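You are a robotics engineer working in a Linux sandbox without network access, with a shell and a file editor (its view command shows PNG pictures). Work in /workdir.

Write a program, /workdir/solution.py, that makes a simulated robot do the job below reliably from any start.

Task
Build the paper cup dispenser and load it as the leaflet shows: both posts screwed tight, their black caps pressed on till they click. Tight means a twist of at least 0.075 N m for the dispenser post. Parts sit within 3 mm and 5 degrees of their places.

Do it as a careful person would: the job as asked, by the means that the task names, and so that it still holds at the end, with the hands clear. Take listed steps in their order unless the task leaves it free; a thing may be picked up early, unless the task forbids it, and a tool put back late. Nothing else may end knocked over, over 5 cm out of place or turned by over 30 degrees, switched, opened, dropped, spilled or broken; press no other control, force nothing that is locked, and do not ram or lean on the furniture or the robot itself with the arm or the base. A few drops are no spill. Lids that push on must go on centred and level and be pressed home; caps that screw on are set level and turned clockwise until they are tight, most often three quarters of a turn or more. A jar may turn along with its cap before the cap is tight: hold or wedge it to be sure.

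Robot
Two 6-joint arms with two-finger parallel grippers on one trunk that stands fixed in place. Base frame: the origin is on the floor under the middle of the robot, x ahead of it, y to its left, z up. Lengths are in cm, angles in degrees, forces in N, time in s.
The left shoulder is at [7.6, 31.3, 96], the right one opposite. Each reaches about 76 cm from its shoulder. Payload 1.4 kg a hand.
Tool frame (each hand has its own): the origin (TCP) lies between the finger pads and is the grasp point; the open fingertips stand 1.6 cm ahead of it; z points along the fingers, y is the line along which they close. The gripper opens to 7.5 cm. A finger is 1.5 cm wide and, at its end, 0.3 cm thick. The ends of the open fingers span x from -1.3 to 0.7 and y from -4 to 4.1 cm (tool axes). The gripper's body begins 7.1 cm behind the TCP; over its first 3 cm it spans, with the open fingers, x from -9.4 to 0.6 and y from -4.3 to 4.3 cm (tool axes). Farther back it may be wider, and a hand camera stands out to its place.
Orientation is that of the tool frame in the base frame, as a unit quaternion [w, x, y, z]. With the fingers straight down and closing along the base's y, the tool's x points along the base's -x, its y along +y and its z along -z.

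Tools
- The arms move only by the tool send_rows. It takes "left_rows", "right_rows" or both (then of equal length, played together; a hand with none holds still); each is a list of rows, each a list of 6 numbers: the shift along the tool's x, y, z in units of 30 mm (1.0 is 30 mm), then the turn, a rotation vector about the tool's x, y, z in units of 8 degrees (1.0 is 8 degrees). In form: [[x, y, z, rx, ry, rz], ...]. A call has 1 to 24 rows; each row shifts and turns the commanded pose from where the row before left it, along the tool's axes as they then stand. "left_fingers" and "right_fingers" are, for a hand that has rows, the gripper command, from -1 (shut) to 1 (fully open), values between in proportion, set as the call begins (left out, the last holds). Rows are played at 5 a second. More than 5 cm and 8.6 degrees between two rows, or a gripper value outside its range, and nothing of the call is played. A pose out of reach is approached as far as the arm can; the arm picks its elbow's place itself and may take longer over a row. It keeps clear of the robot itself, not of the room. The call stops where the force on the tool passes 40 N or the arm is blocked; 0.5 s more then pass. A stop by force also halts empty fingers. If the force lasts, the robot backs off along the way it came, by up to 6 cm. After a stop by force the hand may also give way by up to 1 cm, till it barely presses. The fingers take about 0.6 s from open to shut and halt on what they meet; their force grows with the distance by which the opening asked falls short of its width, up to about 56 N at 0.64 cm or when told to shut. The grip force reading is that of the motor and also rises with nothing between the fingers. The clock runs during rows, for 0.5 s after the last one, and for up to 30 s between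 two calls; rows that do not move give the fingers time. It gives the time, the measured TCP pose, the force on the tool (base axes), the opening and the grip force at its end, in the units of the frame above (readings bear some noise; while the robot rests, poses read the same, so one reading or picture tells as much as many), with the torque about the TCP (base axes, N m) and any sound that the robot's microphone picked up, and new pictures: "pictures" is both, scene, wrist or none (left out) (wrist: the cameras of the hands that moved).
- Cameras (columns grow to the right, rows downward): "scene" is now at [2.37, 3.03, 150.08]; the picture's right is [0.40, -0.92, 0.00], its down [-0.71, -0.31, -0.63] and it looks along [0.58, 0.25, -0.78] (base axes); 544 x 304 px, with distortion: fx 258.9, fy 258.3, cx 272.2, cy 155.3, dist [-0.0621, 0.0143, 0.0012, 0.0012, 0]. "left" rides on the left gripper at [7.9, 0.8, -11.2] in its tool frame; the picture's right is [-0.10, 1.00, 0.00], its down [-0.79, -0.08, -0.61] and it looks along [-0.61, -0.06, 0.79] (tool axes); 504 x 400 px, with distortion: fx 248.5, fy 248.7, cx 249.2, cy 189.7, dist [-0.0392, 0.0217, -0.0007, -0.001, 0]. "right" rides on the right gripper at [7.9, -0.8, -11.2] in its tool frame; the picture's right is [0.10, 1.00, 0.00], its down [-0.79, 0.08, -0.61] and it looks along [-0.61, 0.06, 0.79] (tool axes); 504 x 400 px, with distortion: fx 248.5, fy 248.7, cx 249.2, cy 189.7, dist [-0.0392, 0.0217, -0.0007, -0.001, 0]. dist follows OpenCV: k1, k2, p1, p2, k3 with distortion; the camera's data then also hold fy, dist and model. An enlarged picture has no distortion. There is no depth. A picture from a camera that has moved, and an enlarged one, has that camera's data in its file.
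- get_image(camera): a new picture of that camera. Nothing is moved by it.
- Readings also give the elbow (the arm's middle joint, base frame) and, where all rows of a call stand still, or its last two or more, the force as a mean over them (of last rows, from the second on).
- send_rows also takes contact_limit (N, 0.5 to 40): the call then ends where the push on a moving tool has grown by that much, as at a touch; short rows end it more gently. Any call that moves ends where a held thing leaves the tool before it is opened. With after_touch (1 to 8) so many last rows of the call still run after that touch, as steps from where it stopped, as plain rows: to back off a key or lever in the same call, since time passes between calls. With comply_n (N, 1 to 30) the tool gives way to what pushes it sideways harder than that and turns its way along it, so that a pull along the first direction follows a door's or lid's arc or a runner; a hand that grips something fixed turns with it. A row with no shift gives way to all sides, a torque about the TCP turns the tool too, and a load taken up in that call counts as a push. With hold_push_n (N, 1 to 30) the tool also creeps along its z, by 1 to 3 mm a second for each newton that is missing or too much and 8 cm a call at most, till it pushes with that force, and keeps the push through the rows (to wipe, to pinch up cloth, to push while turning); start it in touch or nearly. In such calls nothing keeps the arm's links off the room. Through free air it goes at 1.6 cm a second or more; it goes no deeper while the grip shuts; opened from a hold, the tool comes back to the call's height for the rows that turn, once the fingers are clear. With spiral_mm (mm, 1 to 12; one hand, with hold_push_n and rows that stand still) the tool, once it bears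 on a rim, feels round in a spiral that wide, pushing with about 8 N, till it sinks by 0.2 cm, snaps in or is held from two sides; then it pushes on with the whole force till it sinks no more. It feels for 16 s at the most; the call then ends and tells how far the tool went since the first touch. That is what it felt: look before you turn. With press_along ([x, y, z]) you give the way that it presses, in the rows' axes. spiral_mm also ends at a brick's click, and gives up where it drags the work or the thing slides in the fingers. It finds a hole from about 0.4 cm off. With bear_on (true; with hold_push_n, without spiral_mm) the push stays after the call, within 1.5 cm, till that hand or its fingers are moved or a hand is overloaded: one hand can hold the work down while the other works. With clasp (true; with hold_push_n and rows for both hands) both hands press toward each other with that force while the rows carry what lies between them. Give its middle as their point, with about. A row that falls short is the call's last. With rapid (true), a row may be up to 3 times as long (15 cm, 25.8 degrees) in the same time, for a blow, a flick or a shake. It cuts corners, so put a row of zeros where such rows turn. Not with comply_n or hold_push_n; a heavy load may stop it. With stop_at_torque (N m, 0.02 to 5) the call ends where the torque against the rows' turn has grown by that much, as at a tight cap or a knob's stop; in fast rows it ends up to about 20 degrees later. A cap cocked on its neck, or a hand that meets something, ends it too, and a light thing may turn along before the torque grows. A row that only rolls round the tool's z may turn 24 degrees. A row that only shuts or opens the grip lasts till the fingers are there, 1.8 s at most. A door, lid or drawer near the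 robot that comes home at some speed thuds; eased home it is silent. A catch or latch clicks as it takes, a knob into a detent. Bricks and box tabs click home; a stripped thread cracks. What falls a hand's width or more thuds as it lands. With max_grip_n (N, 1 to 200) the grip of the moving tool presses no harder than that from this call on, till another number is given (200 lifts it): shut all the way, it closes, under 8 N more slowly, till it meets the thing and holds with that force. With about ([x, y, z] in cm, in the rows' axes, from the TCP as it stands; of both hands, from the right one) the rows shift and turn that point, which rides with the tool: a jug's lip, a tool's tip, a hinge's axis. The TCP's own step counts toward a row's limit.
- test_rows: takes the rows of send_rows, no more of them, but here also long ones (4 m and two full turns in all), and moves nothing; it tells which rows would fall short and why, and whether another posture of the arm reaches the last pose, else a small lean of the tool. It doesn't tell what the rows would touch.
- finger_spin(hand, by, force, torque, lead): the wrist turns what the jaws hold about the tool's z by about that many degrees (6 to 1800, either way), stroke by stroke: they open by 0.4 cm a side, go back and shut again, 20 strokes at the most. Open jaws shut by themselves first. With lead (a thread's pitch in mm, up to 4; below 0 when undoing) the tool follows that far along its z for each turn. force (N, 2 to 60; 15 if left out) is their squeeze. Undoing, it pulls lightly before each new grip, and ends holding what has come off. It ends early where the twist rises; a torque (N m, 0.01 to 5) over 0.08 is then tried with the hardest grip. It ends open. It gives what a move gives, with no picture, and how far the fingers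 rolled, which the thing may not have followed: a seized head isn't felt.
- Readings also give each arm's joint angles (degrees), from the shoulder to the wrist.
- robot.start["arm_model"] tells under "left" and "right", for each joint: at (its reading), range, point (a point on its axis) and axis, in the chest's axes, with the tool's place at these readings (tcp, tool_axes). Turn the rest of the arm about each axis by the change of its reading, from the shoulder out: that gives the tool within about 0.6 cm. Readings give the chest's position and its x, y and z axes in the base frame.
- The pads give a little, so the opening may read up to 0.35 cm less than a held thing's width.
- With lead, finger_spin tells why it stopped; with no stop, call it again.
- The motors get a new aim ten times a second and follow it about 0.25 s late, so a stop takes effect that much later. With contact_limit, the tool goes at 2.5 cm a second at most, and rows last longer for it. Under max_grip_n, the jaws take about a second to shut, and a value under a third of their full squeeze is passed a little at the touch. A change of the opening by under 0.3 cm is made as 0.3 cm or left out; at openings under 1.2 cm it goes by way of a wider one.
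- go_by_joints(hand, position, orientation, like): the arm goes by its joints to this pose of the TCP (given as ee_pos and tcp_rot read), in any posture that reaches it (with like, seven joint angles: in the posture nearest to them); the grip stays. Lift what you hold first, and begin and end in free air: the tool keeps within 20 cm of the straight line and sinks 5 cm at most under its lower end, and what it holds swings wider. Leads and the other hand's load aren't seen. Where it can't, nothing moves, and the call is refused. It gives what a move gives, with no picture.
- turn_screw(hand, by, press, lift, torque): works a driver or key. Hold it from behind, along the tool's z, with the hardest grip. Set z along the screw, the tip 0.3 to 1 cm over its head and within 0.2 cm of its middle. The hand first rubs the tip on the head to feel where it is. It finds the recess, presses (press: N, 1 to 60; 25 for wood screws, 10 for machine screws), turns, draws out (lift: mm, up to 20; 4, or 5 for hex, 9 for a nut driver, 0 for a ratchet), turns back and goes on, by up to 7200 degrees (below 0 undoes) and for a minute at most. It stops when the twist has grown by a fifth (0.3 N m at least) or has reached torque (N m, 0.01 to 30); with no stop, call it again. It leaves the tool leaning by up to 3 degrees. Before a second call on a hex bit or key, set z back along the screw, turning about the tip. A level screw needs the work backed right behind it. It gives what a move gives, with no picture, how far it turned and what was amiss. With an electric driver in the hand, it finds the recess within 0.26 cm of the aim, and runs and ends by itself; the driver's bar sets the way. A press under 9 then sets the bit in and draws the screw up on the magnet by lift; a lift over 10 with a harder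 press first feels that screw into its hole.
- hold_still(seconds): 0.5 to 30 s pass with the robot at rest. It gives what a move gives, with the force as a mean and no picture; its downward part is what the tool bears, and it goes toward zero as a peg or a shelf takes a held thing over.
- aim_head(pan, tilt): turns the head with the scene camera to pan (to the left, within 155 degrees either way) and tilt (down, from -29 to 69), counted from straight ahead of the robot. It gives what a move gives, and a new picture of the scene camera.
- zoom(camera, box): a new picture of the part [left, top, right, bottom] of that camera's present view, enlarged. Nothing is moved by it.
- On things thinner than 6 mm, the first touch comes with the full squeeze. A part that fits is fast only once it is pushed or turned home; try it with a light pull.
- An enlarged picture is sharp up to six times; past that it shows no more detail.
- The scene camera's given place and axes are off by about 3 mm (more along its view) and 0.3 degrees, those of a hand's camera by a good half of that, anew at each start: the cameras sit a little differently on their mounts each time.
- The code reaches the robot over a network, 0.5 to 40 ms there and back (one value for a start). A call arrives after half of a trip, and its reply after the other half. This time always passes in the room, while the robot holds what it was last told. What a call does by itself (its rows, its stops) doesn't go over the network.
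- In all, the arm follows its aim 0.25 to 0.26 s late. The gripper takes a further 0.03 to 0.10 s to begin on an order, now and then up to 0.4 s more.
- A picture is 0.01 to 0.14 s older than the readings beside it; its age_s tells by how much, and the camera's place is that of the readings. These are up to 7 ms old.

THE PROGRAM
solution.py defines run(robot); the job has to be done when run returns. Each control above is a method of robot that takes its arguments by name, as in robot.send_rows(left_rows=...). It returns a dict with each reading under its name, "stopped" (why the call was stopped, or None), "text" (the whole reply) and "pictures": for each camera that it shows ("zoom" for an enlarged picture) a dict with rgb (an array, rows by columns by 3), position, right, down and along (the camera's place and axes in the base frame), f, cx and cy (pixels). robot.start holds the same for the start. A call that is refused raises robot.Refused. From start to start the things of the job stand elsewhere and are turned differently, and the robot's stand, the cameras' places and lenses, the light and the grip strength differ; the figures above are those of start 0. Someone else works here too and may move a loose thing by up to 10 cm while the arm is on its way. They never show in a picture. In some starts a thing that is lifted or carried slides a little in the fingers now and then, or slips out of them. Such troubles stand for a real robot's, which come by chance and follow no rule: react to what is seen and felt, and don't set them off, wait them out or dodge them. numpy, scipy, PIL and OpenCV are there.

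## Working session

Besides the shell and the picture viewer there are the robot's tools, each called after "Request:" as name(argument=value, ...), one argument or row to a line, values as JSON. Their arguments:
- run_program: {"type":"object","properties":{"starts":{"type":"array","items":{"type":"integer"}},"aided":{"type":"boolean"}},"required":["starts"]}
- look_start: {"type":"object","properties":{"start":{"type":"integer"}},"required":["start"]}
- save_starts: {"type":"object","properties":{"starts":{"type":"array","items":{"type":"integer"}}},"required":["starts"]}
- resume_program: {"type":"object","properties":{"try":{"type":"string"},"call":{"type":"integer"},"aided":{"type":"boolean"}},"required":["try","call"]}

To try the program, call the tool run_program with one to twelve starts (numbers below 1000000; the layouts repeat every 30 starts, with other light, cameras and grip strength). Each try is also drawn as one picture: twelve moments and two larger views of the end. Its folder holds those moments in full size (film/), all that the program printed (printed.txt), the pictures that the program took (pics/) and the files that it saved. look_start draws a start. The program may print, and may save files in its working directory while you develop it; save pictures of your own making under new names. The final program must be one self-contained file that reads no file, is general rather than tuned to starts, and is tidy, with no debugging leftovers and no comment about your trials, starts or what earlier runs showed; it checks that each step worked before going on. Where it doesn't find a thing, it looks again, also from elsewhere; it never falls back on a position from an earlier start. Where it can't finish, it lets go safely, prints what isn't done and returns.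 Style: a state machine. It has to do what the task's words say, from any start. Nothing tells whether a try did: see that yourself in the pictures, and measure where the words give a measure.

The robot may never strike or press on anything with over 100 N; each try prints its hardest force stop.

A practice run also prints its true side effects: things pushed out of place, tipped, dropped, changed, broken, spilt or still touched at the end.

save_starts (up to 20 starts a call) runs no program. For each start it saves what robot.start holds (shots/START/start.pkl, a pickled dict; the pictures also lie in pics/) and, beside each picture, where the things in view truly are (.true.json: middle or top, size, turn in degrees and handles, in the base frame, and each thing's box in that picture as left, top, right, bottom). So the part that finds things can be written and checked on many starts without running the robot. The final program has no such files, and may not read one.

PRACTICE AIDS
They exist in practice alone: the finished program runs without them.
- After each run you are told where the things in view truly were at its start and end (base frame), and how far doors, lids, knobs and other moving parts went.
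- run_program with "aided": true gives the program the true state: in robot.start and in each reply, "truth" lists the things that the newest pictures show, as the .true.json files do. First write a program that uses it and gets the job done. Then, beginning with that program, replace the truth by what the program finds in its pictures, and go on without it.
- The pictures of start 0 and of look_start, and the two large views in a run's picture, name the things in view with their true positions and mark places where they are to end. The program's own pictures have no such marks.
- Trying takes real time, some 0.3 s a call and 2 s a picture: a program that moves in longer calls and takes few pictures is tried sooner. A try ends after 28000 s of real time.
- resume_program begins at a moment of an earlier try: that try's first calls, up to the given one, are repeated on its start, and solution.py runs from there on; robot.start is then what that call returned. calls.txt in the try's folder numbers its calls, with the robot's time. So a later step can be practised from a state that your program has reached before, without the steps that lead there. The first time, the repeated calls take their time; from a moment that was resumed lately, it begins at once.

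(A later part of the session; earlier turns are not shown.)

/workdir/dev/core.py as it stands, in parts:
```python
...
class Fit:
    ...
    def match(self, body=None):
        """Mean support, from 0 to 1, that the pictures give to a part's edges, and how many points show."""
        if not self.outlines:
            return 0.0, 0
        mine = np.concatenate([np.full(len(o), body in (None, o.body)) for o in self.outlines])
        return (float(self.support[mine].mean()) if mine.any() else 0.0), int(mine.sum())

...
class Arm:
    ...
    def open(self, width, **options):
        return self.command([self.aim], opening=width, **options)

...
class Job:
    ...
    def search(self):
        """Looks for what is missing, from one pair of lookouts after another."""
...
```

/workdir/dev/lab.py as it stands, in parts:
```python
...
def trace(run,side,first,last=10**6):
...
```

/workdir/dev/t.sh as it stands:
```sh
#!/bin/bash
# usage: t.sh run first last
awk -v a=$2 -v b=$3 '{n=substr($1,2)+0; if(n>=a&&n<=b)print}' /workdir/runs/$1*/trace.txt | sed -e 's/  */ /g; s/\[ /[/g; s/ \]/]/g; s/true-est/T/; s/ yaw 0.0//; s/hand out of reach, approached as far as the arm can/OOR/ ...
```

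```bash
cd /workdir && dev/t.sh 023_start91 255 870 170 | grep -v "^\S* \S* \(LOOK_AHEAD\|CHOOSE\|REDIRECT\|REVIEW\)" | grep -v "look \['[lr]1'\]" | sed 's/ lag .*//; s/ all 0\.[0-9]*//' | head -190
```

```text
[255 482s] best_of blue plate 0.73 from first 0.05 0.1 T [0.53 -0.19 -0.11] tilt 0 z0 1.6
[255 482s] look ['s5', 'l4', 'r6'] foot 0.00/0 moved [0. 0. 0.] 0.0 T [0.26 -0.34 1.17] tilt 0 z0 0.0
[255 482s] PICK blue plate left w 1.0 at [-0.8 3.04 1.27] tilt -28 cost 1.9 
[259 489s] look ['l1', 'l2'] blue plate 0.84/430 moved [-0.01 0.01 0.03] 0.3 T [0.57 -0.24 -0.13] tilt 0 z0 1.6
[261 490s] look ['l2'] blue plate 0.83/299 moved [0. 0. -0.] 0.1 T [0.57 -0.24 -0.13] tilt 0 z0 1.6
[267 496s] settle False miss [-0.07 0.08 0.04]
[268 497s] LIFT opening 0.96
[270 498s] best_of blue plate 0.84 from first 0.34 5.4 T [0.63 -0.27 -0.19] tilt 1 z0 4.4
[270 498s] look ['l2'] blue plate 0.86/235 moved [0.01 -0.01 -0.01] 0.1 off [25.79 18.64 4.63] lean 1.4 yaw -73.9 T [0.63 -0.26 -0.17] tilt 1 z0 4.4
[270 498s] CARRY blue plate left w 1.0 at [-0.84 3.18 1.29] tilt -28 cost 0.3 
[273 505s] best_of blue plate 0.78 from first 0.02 0.2 T [0.12 -0.15 -0.07] tilt 0 z0 21.4
[273 505s] look ['l2'] blue plate 0.80/235 moved [0.04 0.05 0.04] 0.2 off [0. 0.03 21.59] lean 0.3 yaw 0.3 T [0.08 -0.2 -0.11] tilt 0 z0 21.4
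[275 505s] look ['l1', 's4'] blue plate 0.75/163 moved [-0.03 0.01 0.01] 0.0 off [0.01 0.05 21.59] lean 0.3 yaw 0.3 T [0.11 -0.21 -0.12] tilt 0 z0 21.4
[277 505s] look ['l2', 's5'] blue plate 0.80/255 moved [-0.01 -0. -0.] 0.0 off [0.01 0.05 21.59] lean 0.3 yaw 0.2 T [0.12 -0.21 -0.12] tilt 0 z0 21.4
[279 511s] ALIGN
[282 512s] look ['l2', 'r3'] blue plate 0.78/355 moved [-0.03 0.05 -0.01] 0.4 off [0.02 0.02 20.41] lean 0.8 yaw 0.3 T [0.09 -0.21 -0.14] tilt 1 z0 20.2
[288 518s] settle False off [0.01 0.03 19.96] lean 1.3 miss [0.02 -0.02 0.19]
[290 518s] look ['l2', 'r3'] blue plate 0.79/356 moved [0.01 0. 0.03] 0.1 off [0.01 0.02 19.99] lean 1.3 yaw 0.1 T [0.09 -0.2 -0.11] tilt 1 z0 19.7
[295 523s] settle True off [-0.01 0.01 20.28] lean 0.8 yaw 0.1 miss [0.01 0. -0.13]
[297 523s] look ['l2', 'r3'] blue plate 0.79/357 moved [-0.03 -0.04 0.04] 0.1 off [-0.06 0.03 20.32] lean 0.8 yaw 0.1 T [0.12 -0.24 -0.14] tilt 0 z0 20.1
[303 529s] settle False off [-0.02 0. 20.13] lean 1.0 yaw -0.1 miss [0.01 0.02 0.02]
[303 529s] INSERT
[309 535s] feed True off [0.02 0.07 19.16] lean 2.1 yaw -0.1 miss [0.06 -0.04 0.04]
[309 535s] feed True off [0.02 0.07 19.16] lean 2.1 yaw -0.1 miss [0.06 -0.04 0.04]
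[311 535s] look ['l2', 'r3'] blue plate 0.78/346 moved [0.02 0.04 0.02] 0.1 off [0.06 0.06 19.18] lean 2.1 yaw -0.1 T [0.12 -0.26 -0.11] tilt 2 z0 18.8
[311 535s] ALIGN
[316 540s] feed True off [0.01 0.04 18.15] lean 3.3 yaw -0.3 miss [0.03 -0.02 0.25]
[318 540s] look ['l2', 'r3'] blue plate 0.78/328 moved [-0.01 0.03 -0.05] 0.1 off [0.04 0.05 18.1] lean 3.3 yaw -0.4 T [0.21 -0.23 -0.13] tilt 3 z0 17.7
[324 546s] settle False off [0.03 0.07 17.98] lean 3.2 yaw -0.1 miss [0.06 -0.05 -0.03]
[324 546s] INSERT
[330 551s] feed True off [-0.01 -0.07 16.97] lean 3.6 yaw -0.1 miss [-0.07 0.03 0.03]
[331 552s] feed True off [-0.07 -0.07 16.72] lean 0.3 yaw -0.0 miss [-0.05 0.08 0.18]
[333 552s] look ['l2', 'r3'] blue plate 0.78/312 moved [0.04 0. -0.06] 0.2 off [-0.05 -0.12 16.65] lean 0.3 yaw -0.1 T [0.1 -0.21 -0.08] tilt 0 z0 16.5
[333 552s] SLIDE
[341 560s] feed True off [-0.03 -0.1 11.14] lean 0.3 miss [-0.09 0.06 0.12]
[341 560s] feed True off [-0.03 -0.1 11.14] lean 0.3 miss [-0.09 0.06 0.12]
[341 560s] RELEASE turned 0
[343 563s] INSPECT
[346 563s] look ['s5', 'l1', 'r3'] foot 0.46/83 moved [0. -0.03 -0.] 0.0 off [0. 0. 8.4] lean 0.3 T [0.29 -0.3 1.18] tilt 0 z0 0.0
[346 563s] best_of blue plate 0.76 from first 0.13 0.4 T [0.25 -0.29 -0.02] tilt 0 z0 8.4
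[346 563s] look ['s5', 'l1', 'r3'] blue plate 0.78/244 moved [0. -0.02 -0.01] 0.1 off [0.01 -0.09 8.48] lean 0.6 yaw -0.1 T [0.25 -0.27 -0.] tilt 0 z0 8.4
[355 574s] check board 0.66 board 0.59 foot 0.27 lid 0.62 white plate 0.61 cups 0.45 collar 0.58 cap 0.39 cap 0.39 tube 0.29
[358 574s] best_of collar 0.73 from first 0.02 0.0 T [0.48 -0.29 -0.05] tilt 0 z0 0.8
[358 574s] look ['s5', 'l6', 'r6'] foot 0.48/135 moved [0. -0.01 0.] 0.0 T [0.29 -0.29 1.17] tilt 0 z0 0.0
[358 574s] PICK collar right w 0.3 at [-0.58 2.9 2.98] tilt 49 cost 1.2 
[363 585s] look ['r1', 'r3'] collar 0.67/555 moved [0.06 0.06 -0.01] 0.1 T [0.46 -0.34 -0.06] tilt 0 z0 0.8
[365 586s] look ['r3'] collar 0.68/421 moved [-0. 0.03 -0.] 0.1 T [0.46 -0.36 -0.06] tilt 0 z0 0.8
[371 592s] settle False miss [0.02 0.08 0.2]
[372 594s] LIFT opening 0.23
[374 596s] best_of collar 0.62 from first 0.19 1.9 T [0.47 -0.32 -0.13] tilt 2 z0 3.5
[374 596s] look ['r3'] collar 0.63/376 moved [-0.04 0.02 -0.03] 0.1 off [16.43 11.92 3.69] lean 1.5 T [0.51 -0.34 -0.1] tilt 2 z0 3.5
[374 596s] CARRY collar right w 0.3 at [-0.55 2.79 2.93] tilt 49 cost 0.2 
[376 601s] best_of collar 0.59 from first 0.02 0.3 T [0.23 -0.27 0.04] tilt 0 z0 10.9
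[376 601s] look ['r3'] collar 0.59/383 moved [-0.01 -0.02 0.07] 0.3 off [-0.08 0.23 11.] lean 0.6 T [0.24 -0.25 -0.02] tilt 0 z0 10.9
[378 601s] look ['r1', 's4'] collar 0.61/129 moved [-0.01 0. 0.03] 0.1 off [-0.08 0.23 11.02] lean 0.7 T [0.26 -0.25 -0.05] tilt 0 z0 10.9
[380 601s] look ['r2', 's5'] collar 0.60/328 moved [0.01 0. 0.01] 0.0 off [-0.07 0.22 11.03] lean 0.7 T [0.25 -0.25 -0.06] tilt 0 z0 10.9
[382 606s] ALIGN
[385 607s] look ['r2', 'l4'] collar 0.60/486 moved [0.09 0. -0.08] 0.2 off [0.01 -0.05 10.18] lean 0.6 T [0.26 -0.25 -0.01] tilt 0 z0 10.0
[387 609s] settle True off [-0.01 -0.02 9.55] lean 0.8 miss [-0.02 0.01 0.]
[389 609s] look ['r2', 'l4'] collar 0.61/480 moved [0.01 0.01 -0.03] 0.2 off [-0. -0.03 9.52] lean 0.9 T [0.28 -0.26 -0.04] tilt 0 z0 9.4
[389 609s] settle True off [-0. -0.03 9.52] lean 0.9 miss [-0.03 0.01 0.03]
[389 609s] INSERT
[393 613s] feed True off [-0.05 -0.02 8.73] lean 1.2 miss [-0. 0.06 -0.03]
[393 613s] feed True off [-0.05 -0.02 8.73] lean 1.2 miss [-0. 0.06 -0.03]
[395 613s] look ['r2', 'l4'] collar 0.61/388 moved [0.01 0.04 0.11] 0.2 off [-0.02 -0.01 8.84] lean 1.0 T [0.2 -0.25 -0.17] tilt 0 z0 8.6
[395 613s] SLIDE
[395 613s] feed True off [-0.02 -0.01 8.84] lean 1.0 miss [-0.01 0.02 -0.04]
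[397 616s] feed False off [0.13 -0.08 8.53] lean 0.3 miss [-0.12 -0.1 -0.29]
[397 616s] RELEASE turned 0
[399 618s] INSPECT
[402 618s] look ['s5', 'l4', 'r3'] foot 0.60/124 moved [-0.01 0.01 0.] 0.1 off [0. -0. 8.4] lean 0.4 T [0.29 -0.3 1.17] tilt 0 z0 0.0
[402 618s] best_of collar 0.61 from first 0.10 0.1 T [0.21 -0.28 -0.02] tilt 0 z0 8.4
[402 618s] look ['s5', 'l4', 'r3'] collar 0.61/661 moved [-0.01 0.01 0.] 0.0 off [0. -0.02 8.5] lean 0.3 T [0.21 -0.29 -0.02] tilt 0 z0 8.4
[411 628s] check board 0.68 board 0.59 foot 0.25 lid 0.61 white plate 0.61 cups 0.50 cap 0.37 cap 0.37 tube 0.29
[414 628s] best_of tube 0.38 from first 0.16 0.6 T [0.42 -0.34 -0.06] tilt 0 z0 0.8
[414 628s] look ['s5', 'l5', 'r6'] foot 0.68/116 moved [-0. -0. 0.] 0.0 T [0.29 -0.3 1.17] tilt 0 z0 0.0
[414 628s] PICK tube left w 5.5 at [0. 0. 8.2] tilt 21 cost 0.1 
[418 634s] look ['l1', 'l2'] tube 0.56/304 moved [-0.03 0.07 -0.02] 0.2 T [0.52 -0.38 -0.01] tilt 0 z0 0.8
[420 636s] look ['l2'] tube 0.56/214 moved [0. -0. -0.] 0.0 T [0.52 -0.37 -0.01] tilt 0 z0 0.8
[423 639s] settle True miss [-0.02 0.06 0.03]
[424 640s] LIFT opening 5.43
[426 642s] best_of tube 0.56 from first 0.10 0.5 T [0.5 -0.46 -0.15] tilt 1 z0 3.1
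[426 642s] look ['l2'] tube 0.57/185 moved [0.02 -0.02 0.02] 0.0 off [19.63 2.23 3.33] lean 0.8 T [0.48 -0.43 -0.17] tilt 1 z0 3.1
[426 642s] CARRY tube left w 5.5 at [0.08 -0.16 8.19] tilt 21 cost 0.1 
[428 646s] best_of tube 0.46 from first 2.35 1.3 T [0.28 -0.43 -0.06] tilt 0 z0 10.0
[428 646s] look ['l2'] tube 0.52/153 moved [-0.04 0.01 0.11] 0.2 off [0.14 0.1 10.24] lean 1.4 T [0.32 -0.45 -0.17] tilt 0 z0 10.0
[430 646s] look ['l1', 's4'] tube 0.34/130 moved [0.01 -0.03 -0.04] 0.1 off [0.12 0.09 10.2] lean 1.4 T [0.31 -0.42 -0.13] tilt 0 z0 10.0
[430 646s] SETBACK in carry tube the tube has slid in the fingers
[430 646s] RECOVER
[432 648s] best_of tube 0.53 from first 0.24 1.5 T [0.16 -0.31 -0.17] tilt 1 z0 12.0
[432 648s] look ['l2'] tube 0.54/191 moved [0.02 0. -0.03] 0.0 off [-0.09 -0.02 12.22] lean 0.3 T [0.15 -0.31 -0.14] tilt 1 z0 12.0
[439 653s] check board 0.67 board 0.59 foot 0.25 lid 0.61 white plate 0.62 cups 0.50 cap 0.37 cap 0.35
[439 653s] CARRY tube left w 5.5 at [0.07 -0.17 10.57] tilt 20 cost 0.1 
[441 659s] best_of tube 0.46 from first 0.01 0.1 T [0.23 -0.27 -0.08] tilt 0 z0 12.5
[441 659s] look ['l2'] tube 0.47/195 moved [0. -0.03 0.03] 0.1 off [-0.02 0.03 12.68] lean 0.5 T [0.22 -0.24 -0.1] tilt 0 z0 12.5
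[443 659s] look ['l1', 's4'] tube 0.37/166 moved [-0. -0.02 -0.01] 0.0 off [-0.04 0.03 12.67] lean 0.5 T [0.22 -0.23 -0.1] tilt 0 z0 12.5
[445 659s] look ['l3', 's5'] tube 0.42/295 moved [0. -0. 0.] 0.1 off [-0.04 0.02 12.67] lean 0.4 T [0.23 -0.22 -0.1] tilt 0 z0 12.5
[447 664s] ALIGN
[450 666s] look ['l3', 'r4'] tube 0.46/321 moved [-0.04 -0. -0.18] 0.3 off [-0.02 0.17 11.14] lean 1.3 T [0.2 -0.27 -0.06] tilt 1 z0 10.9
[456 672s] settle False off [0. -0.04 11.16] lean 0.5 miss [-0.04 0.01 -0.21]
[458 672s] look ['l3', 'r4'] tube 0.46/322 moved [0.03 0.05 0.06] 0.1 off [0.06 -0.06 11.22] lean 0.6 T [0.22 -0.2 -0.04] tilt 0 z0 11.1
[464 678s] settle False off [0.03 0.21 10.98] lean 1.4 miss [0.19 -0.09 -0.03]
[466 678s] look ['l3', 'r4'] tube 0.45/318 moved [0.03 -0.02 -0.03] 0.3 off [0.02 0.17 10.95] lean 1.1 T [0.11 -0.23 -0.07] tilt 1 z0 10.8
[472 684s] settle False off [-0. 0.06 10.73] lean 1.2 miss [0.06 -0.01 0.22]
[472 684s] INSERT
[478 689s] feed True off [0.01 -0.01 9.81] lean 1.7 miss [-0.01 -0.01 0.19]
[478 689s] feed True off [0.01 -0.01 9.81] lean 1.7 miss [-0.01 -0.01 0.19]
[480 689s] look ['l3', 'r4'] tube 0.54/193 moved [-0.03 0.08 0.01] 0.9 off [0.08 0.04 9.82] lean 2.5 T [0.17 -0.27 0.06] tilt 2 z0 9.7
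[480 689s] SLIDE
[480 689s] feed True off [0.08 0.04 9.82] lean 2.5 miss [0.02 -0.08 0.18]
[483 692s] feed False off [-0.04 -0.2 9.5] lean 0.4 miss [-0.18 0.1 -0.08]
[483 692s] RELEASE turned 0
[485 695s] INSPECT
[488 695s] look ['s5', 'l2', 'r2'] foot 0.62/63 moved [0.02 0. -0.] 0.1 off [0. 0. 9.6] lean 0.4 T [0.28 -0.31 1.18] tilt 0 z0 0.0
[488 695s] best_of tube 0.38 from first 0.14 0.4 T [0.22 -0.28 -0.03] tilt 0 z0 9.6
[488 695s] look ['s5', 'l2', 'r2'] tube 0.38/368 moved [0.01 -0.02 -0.02] 0.1 off [0.04 -0.06 9.68] lean 0.7 T [0.21 -0.27 -0.01] tilt 0 z0 9.6
[497 705s] check board 0.66 board 0.61 foot 0.25 lid 0.62 white plate 0.60 cups 0.48 cap 0.40 cap 0.37
[500 705s] best_of white plate 0.61 from first 0.19 0.4 T [-0.07 -0.12 0.1] tilt 0 z0 1.6
[500 705s] look ['s5', 'l6', 'r5'] foot 0.00/0 moved [0. 0. -0.] 0.0 T [0.28 -0.3 1.18] tilt 0 z0 0.0
[500 705s] PICK white plate right w 2.6 at [-5.39 0. 1.22] tilt 35 cost 0.9 
[504 712s] look ['r1', 'r4'] white plate 0.83/490 moved [-0.02 -0.01 0.02] 0.1 T [0.09 -0.13 -0.04] tilt 0 z0 1.6
[506 714s] look ['r3'] white plate 0.83/336 moved [0.01 0. -0.] 0.0 T [0.08 -0.14 -0.03] tilt 0 z0 1.6
[510 718s] settle True miss [0.02 0.05 0.06]
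[511 718s] LIFT opening 2.52
[513 720s] best_of white plate 0.79 from first 0.07 0.4 T [0.05 -0.12 -0.03] tilt 0 z0 4.5
[513 720s] look ['r3'] white plate 0.82/147 moved [0.04 0.03 0.09] 0.3 off [-30.88 -3.66 4.73] lean 0.6 yaw -73.1 T [0.01 -0.15 -0.12] tilt 0 z0 4.5
[513 720s] CARRY white plate right w 2.6 at [-5.48 -0.07 1.2] tilt 35 cost 0.2 
[515 724s] best_of white plate 0.79 from first 0.24 2.5 T [0.01 -0.34 -0.11] tilt 3 z0 20.7
[515 724s] look ['r3'] white plate 0.82/151 moved [-0.09 -0.06 -0.01] 0.2 off [-0.43 0.04 21.28] lean 3.0 yaw -0.4 T [0.1 -0.28 -0.1] tilt 3 z0 20.7
[517 724s] look ['r1', 's4'] white plate 0.65/153 moved [-0.04 -0.04 -0.] 0.1 off [-0.47 0.06 21.27] lean 3.0 yaw -0.4 T [0.13 -0.24 -0.1] tilt 3 z0 20.7
[519 724s] look ['r3', 's5'] white plate 0.76/279 moved [-0.01 0.01 -0.01] 0.0 off [-0.46 0.07 21.26] lean 3.0 yaw -0.4 T [0.14 -0.25 -0.08] tilt 3 z0 20.7
[521 730s] ALIGN
[524 731s] look ['r3', 'l2'] white plate 0.73/402 moved [-0.07 0.12 -0.09] 0.3 off [0.2 0.18 20.37] lean 1.1 yaw 0.2 T [0.17 -0.2 0.01] tilt 1 z0 20.2
[526 733s] settle True off [-0.03 -0.02 20.33] lean 1.2 yaw -0.0 miss [-0.01 0.04 -0.18]
[528 733s] look ['r3', 'l2'] white plate 0.72/401 moved [0.04 -0.05 0.09] 0.1 off [-0.07 -0.06 20.41] lean 1.1 yaw -0.1 T [0.11 -0.27 -0.04] tilt 1 z0 20.2
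[534 739s] settle False off [0.02 -0.01 20.28] lean 1.1 yaw 0.1 miss [-0.02 -0.02 -0.13]
[536 739s] look ['r3', 'l2'] white plate 0.72/401 moved [0.04 -0.01 0.04] 0.1 off [0.03 -0.05 20.32] lean 1.0 yaw 0.1 T [0.09 -0.26 -0.04] tilt 1 z0 20.1
[541 744s] settle True off [0.02 -0.02 20.16] lean 1.1 yaw 0.2 miss [-0.02 -0.01 -0.01]
[541 744s] INSERT
[550 753s] feed True off [-0.06 -0.01 19.16] lean 2.0 yaw -0.0 miss [0. 0.06 0.04]
[551 754s] feed True off [-0.06 -0.15 17.9] lean 0.8 yaw -0.3 miss [-0.12 0.1 0.6]
[553 754s] look ['r3', 'l2'] white plate 0.63/365 moved [-0.04 0.09 -0.02] 0.2 off [0.02 -0.08 17.88] lean 1.0 yaw -0.2 T [0.19 -0.25 -0.1] tilt 0 z0 17.7
[553 754s] SLIDE
[553 754s] feed True off [0.02 -0.08 17.88] lean 1.0 yaw -0.2 miss [-0.08 0.01 0.12]
[556 757s] feed False off [0.07 -0. 17.72] lean 0.6 miss [-0.03 -0.06 -0.24]
[556 757s] RELEASE turned 0
[558 759s] INSPECT
[561 759s] look ['s5', 'l2', 'r3'] foot 0.60/25 moved [-0. -0.01 -0.] 0.0 off [0. 0. 17.6] lean 0.4 T [0.29 -0.29 1.18] tilt 0 z0 0.0
[561 759s] best_of white plate 0.62 from first 0.15 0.2 T [0.17 -0.27 -0.03] tilt 0 z0 17.6
[561 759s] look ['s5', 'l2', 'r3'] white plate 0.64/583 moved [-0. -0.01 0.01] 0.0 off [0.04 -0.09 17.72] lean 0.6 T [0.18 -0.26 -0.04] tilt 0 z0 17.6
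[570 769s] check board 0.68 board 0.62 foot 0.25 lid 0.62 cups 0.49 cap 0.40 cap 0.38
[573 769s] best_of cap 0.54 from first 0.13 1.7 T [0.61 -0.28 -0.3] tilt 0 z0 0.8
[573 769s] look ['s5', 'l6', 'r6'] foot 0.00/0 moved [-0. 0. 0.] 0.0 T [0.3 -0.29 1.18] tilt 0 z0 0.0
[576 769s] best_of cap 0.62 from first 0.10 0.8 T [0.15 -0.03 -0.12] tilt 0 z0 0.0
[576 769s] look ['s5', 'l6', 'r6'] foot 0.00/0 moved [0. -0.01 0.] 0.0 T [0.29 -0.28 1.18] tilt 0 z0 0.0
[576 769s] PICK cap left w 1.7 at [-0.18 0. 2.09] tilt 21 cost 0.8 
[580 778s] look ['l1', 'l6'] cap 0.70/167 moved [-0.04 -0.06 -0.01] 0.3 T [0.62 -0.21 -0.16] tilt 0 z0 0.8
[582 779s] look ['l5'] cap 0.67/143 moved [0. -0. -0.01] 0.1 T [0.61 -0.21 -0.15] tilt 0 z0 0.8
[584 781s] settle True miss [-0.02 0. 0.03]
[585 782s] LIFT opening 1.56
[587 783s] best_of cap 0.64 from first 0.19 0.3 T [0.61 -0.2 -0.2] tilt 1 z0 3.8
[587 783s] look ['l5'] cap 0.65/68 moved [0.01 0.01 -0.03] 1.0 off [10.78 21.23 4.] lean 1.1 T [0.58 -0.2 -0.17] tilt 1 z0 3.8
[587 783s] CARRY cap left w 1.7 at [-0.09 -0.15 2.05] tilt 22 cost 0.6 
[589 787s] best_of cap 0.61 from first 0.02 0.2 T [0.19 -0.19 -0.] tilt 2 z0 21.6
[589 787s] look ['l5'] cap 0.66/67 moved [0.02 -0. 0.05] 0.1 off [0.1 -0.07 21.83] lean 0.6 T [0.17 -0.19 -0.06] tilt 2 z0 21.6
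[591 787s] look ['l1', 's4'] cap 0.66/16 moved [0.03 -0.01 -0.03] 0.1 off [0.09 -0.11 21.81] lean 0.6 T [0.14 -0.18 -0.03] tilt 2 z0 21.6
[593 787s] look ['l3', 's5'] cap 0.65/49 moved [0.01 -0.01 -0.02] 0.1 off [0.09 -0.12 21.79] lean 0.7 T [0.13 -0.17 -0.01] tilt 2 z0 21.6
[595 793s] ALIGN
[598 794s] look ['l3', 'r5'] cap 0.65/49 moved [-0.03 -0.05 -0.09] 0.3 off [-0.12 0.19 20.31] lean 1.6 T [0.07 -0.27 0.06] tilt 1 z0 20.2
[602 798s] settle True off [0.01 0.02 20.19] lean 1.1 miss [0.02 -0.02 -0.04]
[604 798s] look ['l3', 'r5'] cap 0.66/48 moved [0.03 0.04 0.02] 0.2 off [0.06 0.01 20.21] lean 1.2 T [0.06 -0.18 -0.03] tilt 2 z0 20.1
[608 802s] settle True off [0. 0.01 20.12] lean 1.3 miss [0.01 -0.01 0.03]
[608 802s] INSERT
[614 807s] feed True off [-0.01 -0.03 19.2] lean 2.4 miss [-0.02 0.02 0.]
[615 808s] feed True off [0.04 -0.08 18.82] lean 0.7 miss [-0.08 -0.02 0.28]
[617 808s] look ['l3', 'r5'] cap 0.61/50 moved [-0.01 -0.03 0.02] 0.4 off [0.01 -0.08 18.83] lean 1.1 T [0.1 -0.21 -0.05] tilt 2 z0 18.7
[617 808s] SLIDE
[617 808s] feed True off [0.01 -0.08 18.83] lean 1.1 miss [-0.08 0.01 -0.03]
[621 812s] feed True off [-0. -0.12 18.46] lean 0.1 miss [-0.11 0.03 -0.06]
[621 812s] PRESS
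[622 815s] press 10 off [-0.04 -0.09 18.39] lean 0.4
[623 818s] ! ['heard: snap']
[623 818s] press 15 off [-0.03 -0.05 18.29] lean 0.4
[623 818s] RELEASE turned 0
[625 820s] INSPECT
[628 820s] look ['s5', 'l4', 'r5'] foot 0.61/10 moved [-0.01 0.02 0.] 0.2 off [0. 0. 18.4] lean 0.4 T [0.3 -0.3 1.18] tilt 0 z0 0.0
[628 820s] best_of cap 0.68 from first 0.16 0.6 T [0.2 -0.23 -0.07] tilt 0 z0 18.4
[628 820s] look ['s5', 'l4', 'r5'] cap 0.70/174 moved [0. -0. -0.] 0.1 off [0.01 -0.07 18.54] lean 0.9 T [0.2 -0.23 -0.06] tilt 0 z0 18.4
[637 830s] check board 0.68 board 0.62 foot 0.25 lid 0.61 cups 0.48 cap 0.39
[640 830s] best_of cap 0.35 from first 0.18 2.0 T [0.08 -0.05 -0.3] tilt 0 z0 0.0
```

```bash
cd /workdir && cat > dev/sum.py <<'EOF'
import sys,re,glob
for d in sorted(glob.glob('/workdir/runs/%s*'%sys.argv[1])):
    print('==',d.split('/')[-1]); out=[]; state=''; cur=''; L=open(d+'/trace.txt').read().split('\n')
    for i,l in enumerate(L):
        m=re.match(r'\[(\d+) (\d+)s\]\s+(.*)',l)
        if not m: continue
        n,t,x=int(m[1]),m[2],re.sub(r'\s+',' ',m[3]); w=x.split()
        if w[0].isupper() and w[0] not in('SETBACK','END'):
            state=w[0]
            if state=='PICK':
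                if cur: print(cur)
                cur='%d %s %s %s'%(n,x[5:x.index(' w ')],re.search(r'tilt (\S+)',x)[1],re.search(r'cost (.*)',x)[1])+':'
            elif state in('ALIGN','SET_DOWN'): cur+=' '+state[0]
            elif state=='RELEASE' and 'post' in cur: cur+=' turned '+w[-1]
            elif state=='INSPECT':
                ls=[k for k in L[i+1:i+4] if 'best_of' in k]
                if ls: cur+=' | seen '+' '.join(re.search(r'(\d\.\d\d) from first (\S+ \S+)',ls[0]).groups())+' true tilt'+ls[0].split('tilt')[-1][-12:]
        elif w[0]=='wiggle': cur+=' w'+w[1]
        elif w[0]=='press': cur+=' p'+w[1]
        elif w[0]=='SETBACK': cur+=' \n    **%d %s**'%(n,x[8:130])
        elif w[0]=='!' and 'torque grew' not in x: cur+=' !%d '%n+('snap' if 'snap' in x else re.sub(r'.*\(row \d+: ','',x[2:])[:50])
        elif w[0]=='check' and 'LOST' in x: cur+=' LOST%d:'%n+','.join(re.findall(r'(\w+ \S+) LOST',x))
        elif w[0]=='best_of' and state!='INSPECT' and float(re.search(r'(\d\.\d\d) from',x)[1])<0.33: cur+=' low%d:%s'%(n,re.search(r'of (.* \d\.\d\d) from',x)[1])
        elif w[0]=='best_of' and state in('LIFT','CARRY','INSERT') and (lambda a,b:float(a)>0.5 or float(b)>5)(*re.search(r'first (\S+) (\S+)',x).groups()): cur+=' slid%d:%s/%s'%(n,*re.search(r'first (\S+) (\S+)',x).groups())
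        elif w[0]=='find' and (float(re.search(r'(\d\.\d\d)',x)[1])<0.27 or 'true-est' in x and max(abs(float(v)) for v in re.findall(r'-?\d+\.\d*',x.split('true-est')[1].split(']')[0])[:2])>1.2): cur+=' F%d:%s'%(n,x[5:110])
        elif w[0]=='END': cur+=' END %s %ss %d calls'%(w[-1],t,n)
    print(cur)
EOF
python dev/sum.py 023 | cut -c1-400; dev/t.sh 023_start107 660 685
```

```text
== 023_start107
46 post left 28 0.1 : A turned 1672 | seen 0.56 0.07 0.2 true tilt 0 z0 1.2
130 post right 28 0.1 : A turned 2036 | seen 0.50 0.10 0.3 true tilt 0 z0 1.2
220 blue plate left 7 0.5 : A A | seen 0.74 0.07 1.0 true tilt 0 z0 8.4
300 collar left 7 0.7 : A | seen 0.54 0.14 0.1 true tilt 0 z0 8.4
358 tube left 28 0.1 : A w0.8 | seen 0.35 0.15 0.8 true tilt 0 z0 9.6
431 white plate right 28 1.2 : A w0.8 w1.3 w1.8 A | seen 0.63 0.16 0.1 true tilt 0 z0 17.6
543 cap left 21 0.8 : A !596 snap p10 | seen 0.67 0.15 0.6 true tilt 0 z0 18.4
613 cap right 21 1.3 : A !658 snap p10 | seen 0.62 0.17 0.5 true tilt 0 z0 18.4 LOST672:lid 0.00
692 cups right 35 0.2 : A A | seen 0.33 0.16 0.7 true tilt 0 z0 5.4
785 lid right 21 0.4 : A p15 | seen 0.55 0.09 0.5 true tilt 0 z0 18.9 END 10 1064s 834 calls
== 023_start110
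 F20:board 0.58 [ 47.5 -13.9 73.4] lean 0 true-est [-2.3 49.8 0.5] tilt 0 z0 0.0
46 post left 28 0.1 : A turned 1556 | seen 0.66 0.07 0.1 true tilt 0 z0 1.2
137 post right 28 0.1 : A turned 1532 | seen 0.64 0.19 0.3 true tilt 0 z0 1.2
222 blue plate left 28 2.1 : A A !286 the arm would meet the other arm; short by 0.4 cm  w0.8 !287 the arm would meet the other arm; short by 0.4 cm  w1.3 !288 the arm would meet the other arm; short by 0.4 cm  w1.8 A !305 the arm would meet the other arm; short by 0.7 cm  !306 the arm would meet the other arm; short by 0.8 cm  w0.8 !323 the arm would meet the other arm; short by 0.7 cm  w1.3 !324
    **406 in insert blue plate the blue plate does not go in** !407 the arm would meet the other arm; short by 2.9 cm  !409 the arm would meet the other arm; short by 0.6 cm  A w0.8 !453 the arm would meet the other arm; short by 0.4 cm  w1.3 !454 the arm would meet the other arm; short by 0.5 cm  w1.8 A !460 the arm would meet the other arm; short by 0.6 cm  !461 the arm would meet the other arm;
    **592 in insert blue plate a move was stopped in row 13 (left hand): the force on the tool passed its limit at 40 N (the reading** LOST602:board 0.60,collar 0.05,cap 0.02 A !631 the arm would meet the other arm; short by 0.4 cm  w0.8 w1.3 w1.8 A !660 the arm would meet the other arm; short by 0.3 cm  !661 the arm would meet the other arm; short by 0.4 cm  !662 the arm would meet the other arm;
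    **677 in insert blue plate the blue plate does not go in** A A | seen 0.78 0.15 0.3 true tilt 0 z0 8.4
776 collar left -14 1.2 : slid786:0.80/0.4 A | seen 0.73 0.15 0.1 true tilt 0 z0 8.4
839 tube left 35 0.3 : A | seen 0.40 0.12 0.5 true tilt 0 z0 9.6
906 white plate right 35 0.8 : A w0.8 w1.3 | seen 0.70 0.16 0.1 true tilt 0 z0 17.6
971 cap left 21 0.9 : A !1026 snap p10 | seen 0.54 0.09 0.2 true tilt 0 z0 18.4
1043 cap left 21 1.1 : A !1105 snap p10 | seen 0.73 0.17 0.5 true tilt 0 z0 18.4
1122 cups right 56 0.4 : A A | seen 0.34 0.23 1.0 true tilt 0 z0 5.4
1220 lid left 28 0.5 : A p15 | seen 0.59 0.19 0.2 true tilt 0 z0 18.9 END 10 1460s 1268 calls
== 023_start111
46 post left 28 0.1 : A turned 1528 | seen 0.64 0.09 0.2 true tilt 0 z0 1.2
136 post right 28 0.1 : A turned 1528 | seen 0.60 0.05 0.2 true tilt 0 z0 1.2
226 blue plate left 14 0.7 : A A | seen 0.73 0.11 0.7 true tilt 0 z0 8.4
313 collar left 7 0.7 : 
    **327 in carry collar no free way for the left arm** A | seen 0.60 0.09 0.1 true tilt 0 z0 8.4
384 tube left 14 0.0 : 
    **394 in carry tube no free way for the left arm** A w0.8 w1.3 | seen 0.35 0.18 0.7 true tilt 0 z0 9.6
456 white plate right 35 1.4 : !458 the arm would meet the robot's body; short by 1.1  A | seen 0.67 0.14 0.2 true tilt 0 z0 17.6
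522 cap left 14 0.8 : A !582 snap p10 | seen 0.68 0.16 0.5 true tilt 0 z0 18.4
599 cap left 21 1.3 : S
632 cap left 21 1.2 : S
666 cap left 21 1.2 : A !709 snap p10 | seen 0.69 0.16 0.9 true tilt 0 z0 18.4
726 cups right 42 0.2 : A A | seen 0.40 0.21 1.4 true tilt 0 z0 5.4
813 lid left 21 0.4 : A p15 | seen 0.62 0.07 0.4 true tilt 0 z0 18.9 END 10 1093s 865 calls
== 023_start91
46 post left 28 0.1 : A turned 1636 | seen 0.61 0.07 0.3 true tilt 0 z0 1.2
135 post right 28 0.1 : A 
    **196 in screw post the post is not in the fingers**
205 post left 28 0.1 : turned 1480 | seen 0.59 0.14 0.2 true tilt 0 z0 1.2
255 blue plate left -28 1.9 : slid270:0.34/5.4 A A | seen 0.76 0.13 0.4 true tilt 0 z0 8.4
358 collar right 49 1.2 : A | seen 0.61 0.10 0.1 true tilt 0 z0 8.4
414 tube left 21 0.1 : slid428:2.35/1.3 
    **430 in carry tube the tube has slid in the fingers** A | seen 0.38 0.14 0.4 true tilt 0 z0 9.6
500 white plate right 35 0.9 : A | seen 0.62 0.15 0.2 true tilt 0 z0 17.6
576 cap left 21 0.8 : A p10 !623 snap p15 | seen 0.68 0.16 0.6 true tilt 0 z0 18.4
640 cap right 28 1.3 : A p10 !694 snap p15 | seen 0.66 0.16 0.8 true tilt 0 z0 18.4
711 cups right 49 0.3 : A A | seen 0.40 0.14 0.5 true tilt 0 z0 5.4
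810 lid left 28 0.5 : A p15 | seen 0.58 0.15 0.4 true tilt 0 z0 18.9 END 10 1042s 865 calls
[660 911s] INSPECT
[663 911s] look ['s6', 'l5', 'r4'] all 0.50 foot 0.65/14 moved [0. 0. -0.] 0.1 off [-0. -0. 18.4] lean 0.5 T [0.47 0.07 1.13] tilt 0 z0 0.0
[663 911s] best_of cap 0.62 from first 0.17 0.5 T [0.18 -0.01 -0.1] tilt 0 z0 18.4
[663 911s] look ['s6', 'l5', 'r4'] all 0.55 cap 0.64/171 moved [-0.01 -0.01 0.] 0.0 off [-0. -0.04 18.56] lean 1.0 T [0.19 0. -0.11] tilt 0 z0 18.4
[663 911s] REVIEW
[672 921s] check board 0.63 board 0.68 foot 0.24 lid 0.00 LOST cups 0.40
```

```bash
cd /workdir && dev/t.sh 023_start107 686 692; dev/t.sh 023_start111 599 680 | grep -v "look \["; dev/t.sh 023_start107 455 530 | sed 's/ all 0\.[0-9]*//'; ls runs/023_start111/ck_0{32,39,61,64}*
```

```text
[689 921s] look ['s1'] all 0.57 foot 0.45/38 moved [0. 0. -0.] 0.0 T [0.47 0.07 1.13] tilt 0 z0 0.0
[689 921s] look ['l1'] all 0.58 foot 0.60/42 moved [0. 0. 0.] 0.0 T [0.47 0.07 1.13] tilt 0 z0 0.0
[689 921s] look ['r1'] all 0.53 foot 0.57/41 moved [-0. 0. 0.] 0.0 T [0.47 0.07 1.13] tilt 0 z0 0.0
[689 921s] look ['s3', 'l2', 'r2'] all 0.62 foot 0.65/232 moved [-0.01 -0. 0.] 0.0 T [0.48 0.07 1.13] tilt 0 z0 0.0
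[689 921s] find lid 0.49 [47.36 -24.62 75.16] lean 1 T [0.24 0.12 0.04] tilt 0 z0 0.8
[689 921s] LOOK_AHEAD
[689 921s] CHOOSE
[692 921s] best_of cups 0.60 from first 0.11 0.6 T [0.29 0.06 0.01] tilt 0 z0 0.8
[692 921s] look ['s6', 'l6', 'r6'] all 0.59 foot 0.66/4 moved [-0. 0. -0.] 0.0 T [0.48 0.07 1.13] tilt 0 z0 0.0
[692 921s] PICK cups right w 4.8 at [0. 0. 10.] tilt 35 cost 0.2 
[599 827s] best_of cap 0.41 from first 0.08 3.5 T [0.36 -0.01 -0.13] tilt 0 z0 0.8
[599 827s] PICK cap left w 1.7 at [-0.18 0. 2.09] tilt 21 cost 1.3 
[609 841s] settle True miss [0.02 0.01 0.06] lag [-0.24 0.56 -0.31 0.2 0.38 0.01]
[610 842s] LIFT opening 1.57
[612 844s] best_of cap 0.57 from first 0.08 0.3 T [0.32 -0.07 -0.22] tilt 0 z0 3.6
[612 844s] REDIRECT
[612 844s] SET_DOWN
[614 848s] best_of cap 0.59 from first 0.03 0.3 T [0.3 -0.13 -0.16] tilt 1 z0 2.3
[617 850s] settle True off [4.71 10.92 0.77] lean 0.2 miss [0.11 -0.07 -0.11] lag [0.16 0.65 -0.03 -0.14 0.42 -0.3]
[619 852s] feed False off [4.68 10.93 0.09] lean 0.3 miss [0.12 -0.04 -0.33] lag [-0.16 1.67 0.51 -1.71 -0.34 -0.66]
[621 855s] REVIEW
[629 861s] check board 0.68 board 0.78 foot 0.31 lid 0.67 cups 0.52 cap 0.47
[629 861s] LOOK_AHEAD
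[629 861s] CHOOSE
[632 861s] best_of cap 0.53 from first 0.13 1.5 T [0.34 0.01 -0.05] tilt 0 z0 0.0
[632 861s] PICK cap left w 1.7 at [-0.18 0. 2.09] tilt 21 cost 1.2 
[643 876s] settle True miss [-0.01 0.05 0.09] lag [0.19 0.41 -0.12 0.31 0.21 -0.1]
[644 877s] LIFT opening 1.57
[646 878s] best_of cap 0.59 from first 0.10 0.4 T [0.29 -0.02 -0.07] tilt 0 z0 3.0
[646 878s] REDIRECT
[646 878s] SET_DOWN
[648 882s] best_of cap 0.43 from first 0.03 0.1 T [0.41 -0.06 -0.16] tilt 1 z0 2.5
[651 884s] settle True off [-1.44 11.42 0.85] lean 0.1 miss [-0.08 0.1 -0.17] lag [-0.13 0.62 -0.19 -0.2 0.19 0.24]
[653 886s] feed False off [-1.37 11.44 0.1] lean 0.1 miss [-0.04 0.04 -0.32] lag [0.14 1.46 0.52 -1.12 0.36 0.29]
[655 889s] REVIEW
[663 895s] check board 0.67 board 0.78 foot 0.30 lid 0.66 cups 0.52 cap 0.38
[663 895s] LOOK_AHEAD
[663 895s] CHOOSE
[666 895s] best_of cap 0.58 from first 0.08 0.6 T [0.37 -0.03 -0.15] tilt 0 z0 0.0
[666 895s] PICK cap left w 1.7 at [-0.18 0. 2.09] tilt 21 cost 1.2 
[673 907s] settle True miss [-0.03 0.05 -0.03] lag [0.18 0.56 -0.2 -0.36 -0.27 0.21]
[674 908s] LIFT opening 1.58
[676 909s] best_of cap 0.53 from first 0.12 0.2 T [0.35 -0.12 -0.07] tilt 0 z0 2.9
[676 909s] REDIRECT
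[676 909s] CARRY cap left w 1.7 at [-0.05 0.04 2.07] tilt 21 cost 0.9 
[678 912s] best_of cap 0.63 from first 0.01 0.4 T [0.12 -0.07 -0.07] tilt 1 z0 21.6
[457 717s] look ['r3', 'l2'] white plate 0.70/369 moved [-0.06 0.06 -0.02] 0.3 off [-0. 0.07 20.76] lean 0.3 yaw 0.4 T [0.17 0.04 -0.23] tilt 1 z0 20.5
[463 723s] settle False off [0.02 0.05 20.22] lean 0.9 miss [0.05 -0.01 -0.07] lag [-0.19 -0.59 0.31 0.18 0.24 0.3]
[465 723s] look ['r3', 'l2'] white plate 0.71/365 moved [0.05 -0.04 -0.02] 0.2 off [-0.03 0.01 20.2] lean 1.0 yaw -0.1 T [0.21 0.04 -0.07] tilt 1 z0 20.0
[471 729s] settle False off [-0.03 -0.02 20.29] lean 0.6 yaw -0.1 miss [-0.03 0.03 -0.14] lag [0.19 -0.23 -0.17 0.63 0.24 -0.2]
[471 729s] INSERT
[479 736s] feed False off [0.05 -0.09 19.65] lean 1.5 yaw 0.1 miss [-0.08 -0.07 -0.45] lag [0.12 1.24 1.11 0.3 0.03 -0.5]
[480 742s] wiggle 0.8 off [0.17 -0.07 19.69] lean 1.6 lag [0.21 1.27 0.99 0.45 -0.37 -0.29]
[480 742s] feed False off [0.17 -0.07 19.69] lean 1.6 miss [-0.03 -0.18 -0.49] lag [0.21 1.27 0.99 0.45 -0.37 -0.29]
[481 747s] wiggle 1.3 off [0.21 -0.02 19.69] lean 2.0 yaw 0.3 lag [0.26 0.68 2.01 -0.42 -0.55 -0.7]
[481 747s] feed False off [0.21 -0.02 19.69] lean 2.0 yaw 0.3 miss [0.03 -0.21 -0.49] lag [0.26 0.68 2.01 -0.42 -0.55 -0.7]
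[482 752s] wiggle 1.8 off [0.22 -0.05 19.65] lean 1.9 yaw 0.1 lag [0.24 1. 1.41 0.12 -0.55 -0.3]
[482 752s] feed False off [0.22 -0.05 19.65] lean 1.9 yaw 0.1 miss [0.01 -0.22 -0.45] lag [0.24 1. 1.41 0.12 -0.55 -0.3]
[484 752s] look ['r3', 'l2'] white plate 0.70/359 moved [0.12 -0.12 0.13] 0.3 off [0.07 -0.14 19.78] lean 1.8 yaw 0.1 T [0.19 0.01 -0.14] tilt 1 z0 19.5
[486 753s] best_of white plate 0.70 from first 0.11 0.2 T [0.23 -0.13 -0.16] tilt 1 z0 20.8
[486 753s] look ['r3'] white plate 0.73/138 moved [0.01 0.01 -0.08] 0.0 off [0.3 -0.26 21.02] lean 1.8 yaw 0.1 T [0.22 -0.14 -0.08] tilt 1 z0 20.8
[486 753s] ALIGN
[489 755s] look ['r3', 'l2'] white plate 0.69/367 moved [0.01 -0.07 0.02] 0.3 off [-0.13 -0.07 20.58] lean 0.3 yaw 0.1 T [0.21 0.02 -0.15] tilt 0 z0 20.4
[495 761s] settle False off [0.06 -0.01 20.15] lean 0.8 yaw 0.1 miss [0. -0.06 0.] lag [-0.19 0.61 0.22 -0.19 0.04 0.3]
[497 761s] look ['r3', 'l2'] white plate 0.73/368 moved [-0.04 0.08 0.02] 0.2 off [0.15 0.01 20.16] lean 0.7 yaw 0.2 T [0.16 0.07 -0.13] tilt 1 z0 19.9
[502 766s] settle True off [-0.02 -0.01 20.09] lean 0.7 yaw 0.1 miss [-0.02 0.02 0.06] lag [-0.19 0.65 -0. 0.2 0.01 0.19]
[504 766s] look ['r3', 'l2'] white plate 0.72/365 moved [0.01 -0.04 -0.02] 0.1 off [-0.06 -0.01 20.07] lean 0.8 yaw 0.1 T [0.18 0.07 -0.13] tilt 1 z0 19.8
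[508 770s] settle True off [0.02 0.02 20.15] lean 0.8 yaw 0.2 miss [0.02 -0.01 0.] lag [-0.19 0.56 0.18 -0.24 0.3 0.08]
[508 770s] INSERT
[517 779s] feed True off [0.03 -0.02 18.85] lean 2.0 yaw 0.2 miss [-0.01 -0.04 0.35] lag [0.05 1.09 0.2 0.45 0.33 0.25]
[518 780s] feed True off [-0.01 -0.07 18.] lean 0.8 yaw -0.3 miss [-0.06 -0.01 0.5] lag [-0.11 -1.11 0.95 -0.57 0.17 -0.07]
[520 780s] look ['r3', 'l2'] white plate 0.64/338 moved [0.01 -0.01 0.02] 0.1 off [-0.03 -0.07 18.02] lean 0.8 yaw -0.2 T [0.24 0.02 -0.08] tilt 0 z0 17.8
[520 780s] SLIDE
[520 780s] feed True off [-0.03 -0.07 18.02] lean 0.8 yaw -0.2 miss [-0.08 0.01 -0.02] lag [-0.11 -1.11 0.95 -0.57 0.17 -0.07]
[523 783s] feed False off [-0.02 -0.09 17.66] lean 0.5 yaw -0.2 miss [-0.1 -0.01 -0.24] lag [0.36 1.12 1.97 -1.82 -0.47 -0.17]
[523 783s] RELEASE turned 0
[525 785s] INSPECT
[528 785s] look ['s6', 'l2', 'r3'] foot 0.52/10 moved [0. -0.01 -0.] 0.1 off [0. 0. 17.6] lean 0.4 yaw -0.0 T [0.46 0.09 1.14] tilt 0 z0 0.0
[528 785s] best_of white plate 0.63 from first 0.16 0.1 T [0.24 0.06 -0.09] tilt 0 z0 17.6
[528 785s] look ['s6', 'l2', 'r3'] white plate 0.64/486 moved [-0.01 0.02 -0.] 0.0 off [-0.03 -0.07 17.72] lean 0.4 yaw -0.1 T [0.25 0.04 -0.08] tilt 0 z0 17.6
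[528 785s] REVIEW
runs/023_start111/ck_0325_lift.pkl
runs/023_start111/ck_0327_redirect.pkl
runs/023_start111/ck_0328_review.pkl
runs/023_start111/ck_0392_lift.pkl
runs/023_start111/ck_0394_redirect.pkl
runs/023_start111/ck_0395_review.pkl
runs/023_start111/ck_0610_lift.pkl
runs/023_start111/ck_0612_redirect.pkl
runs/023_start111/ck_0644_lift.pkl
runs/023_start111/ck_0646_redirect.pkl
```

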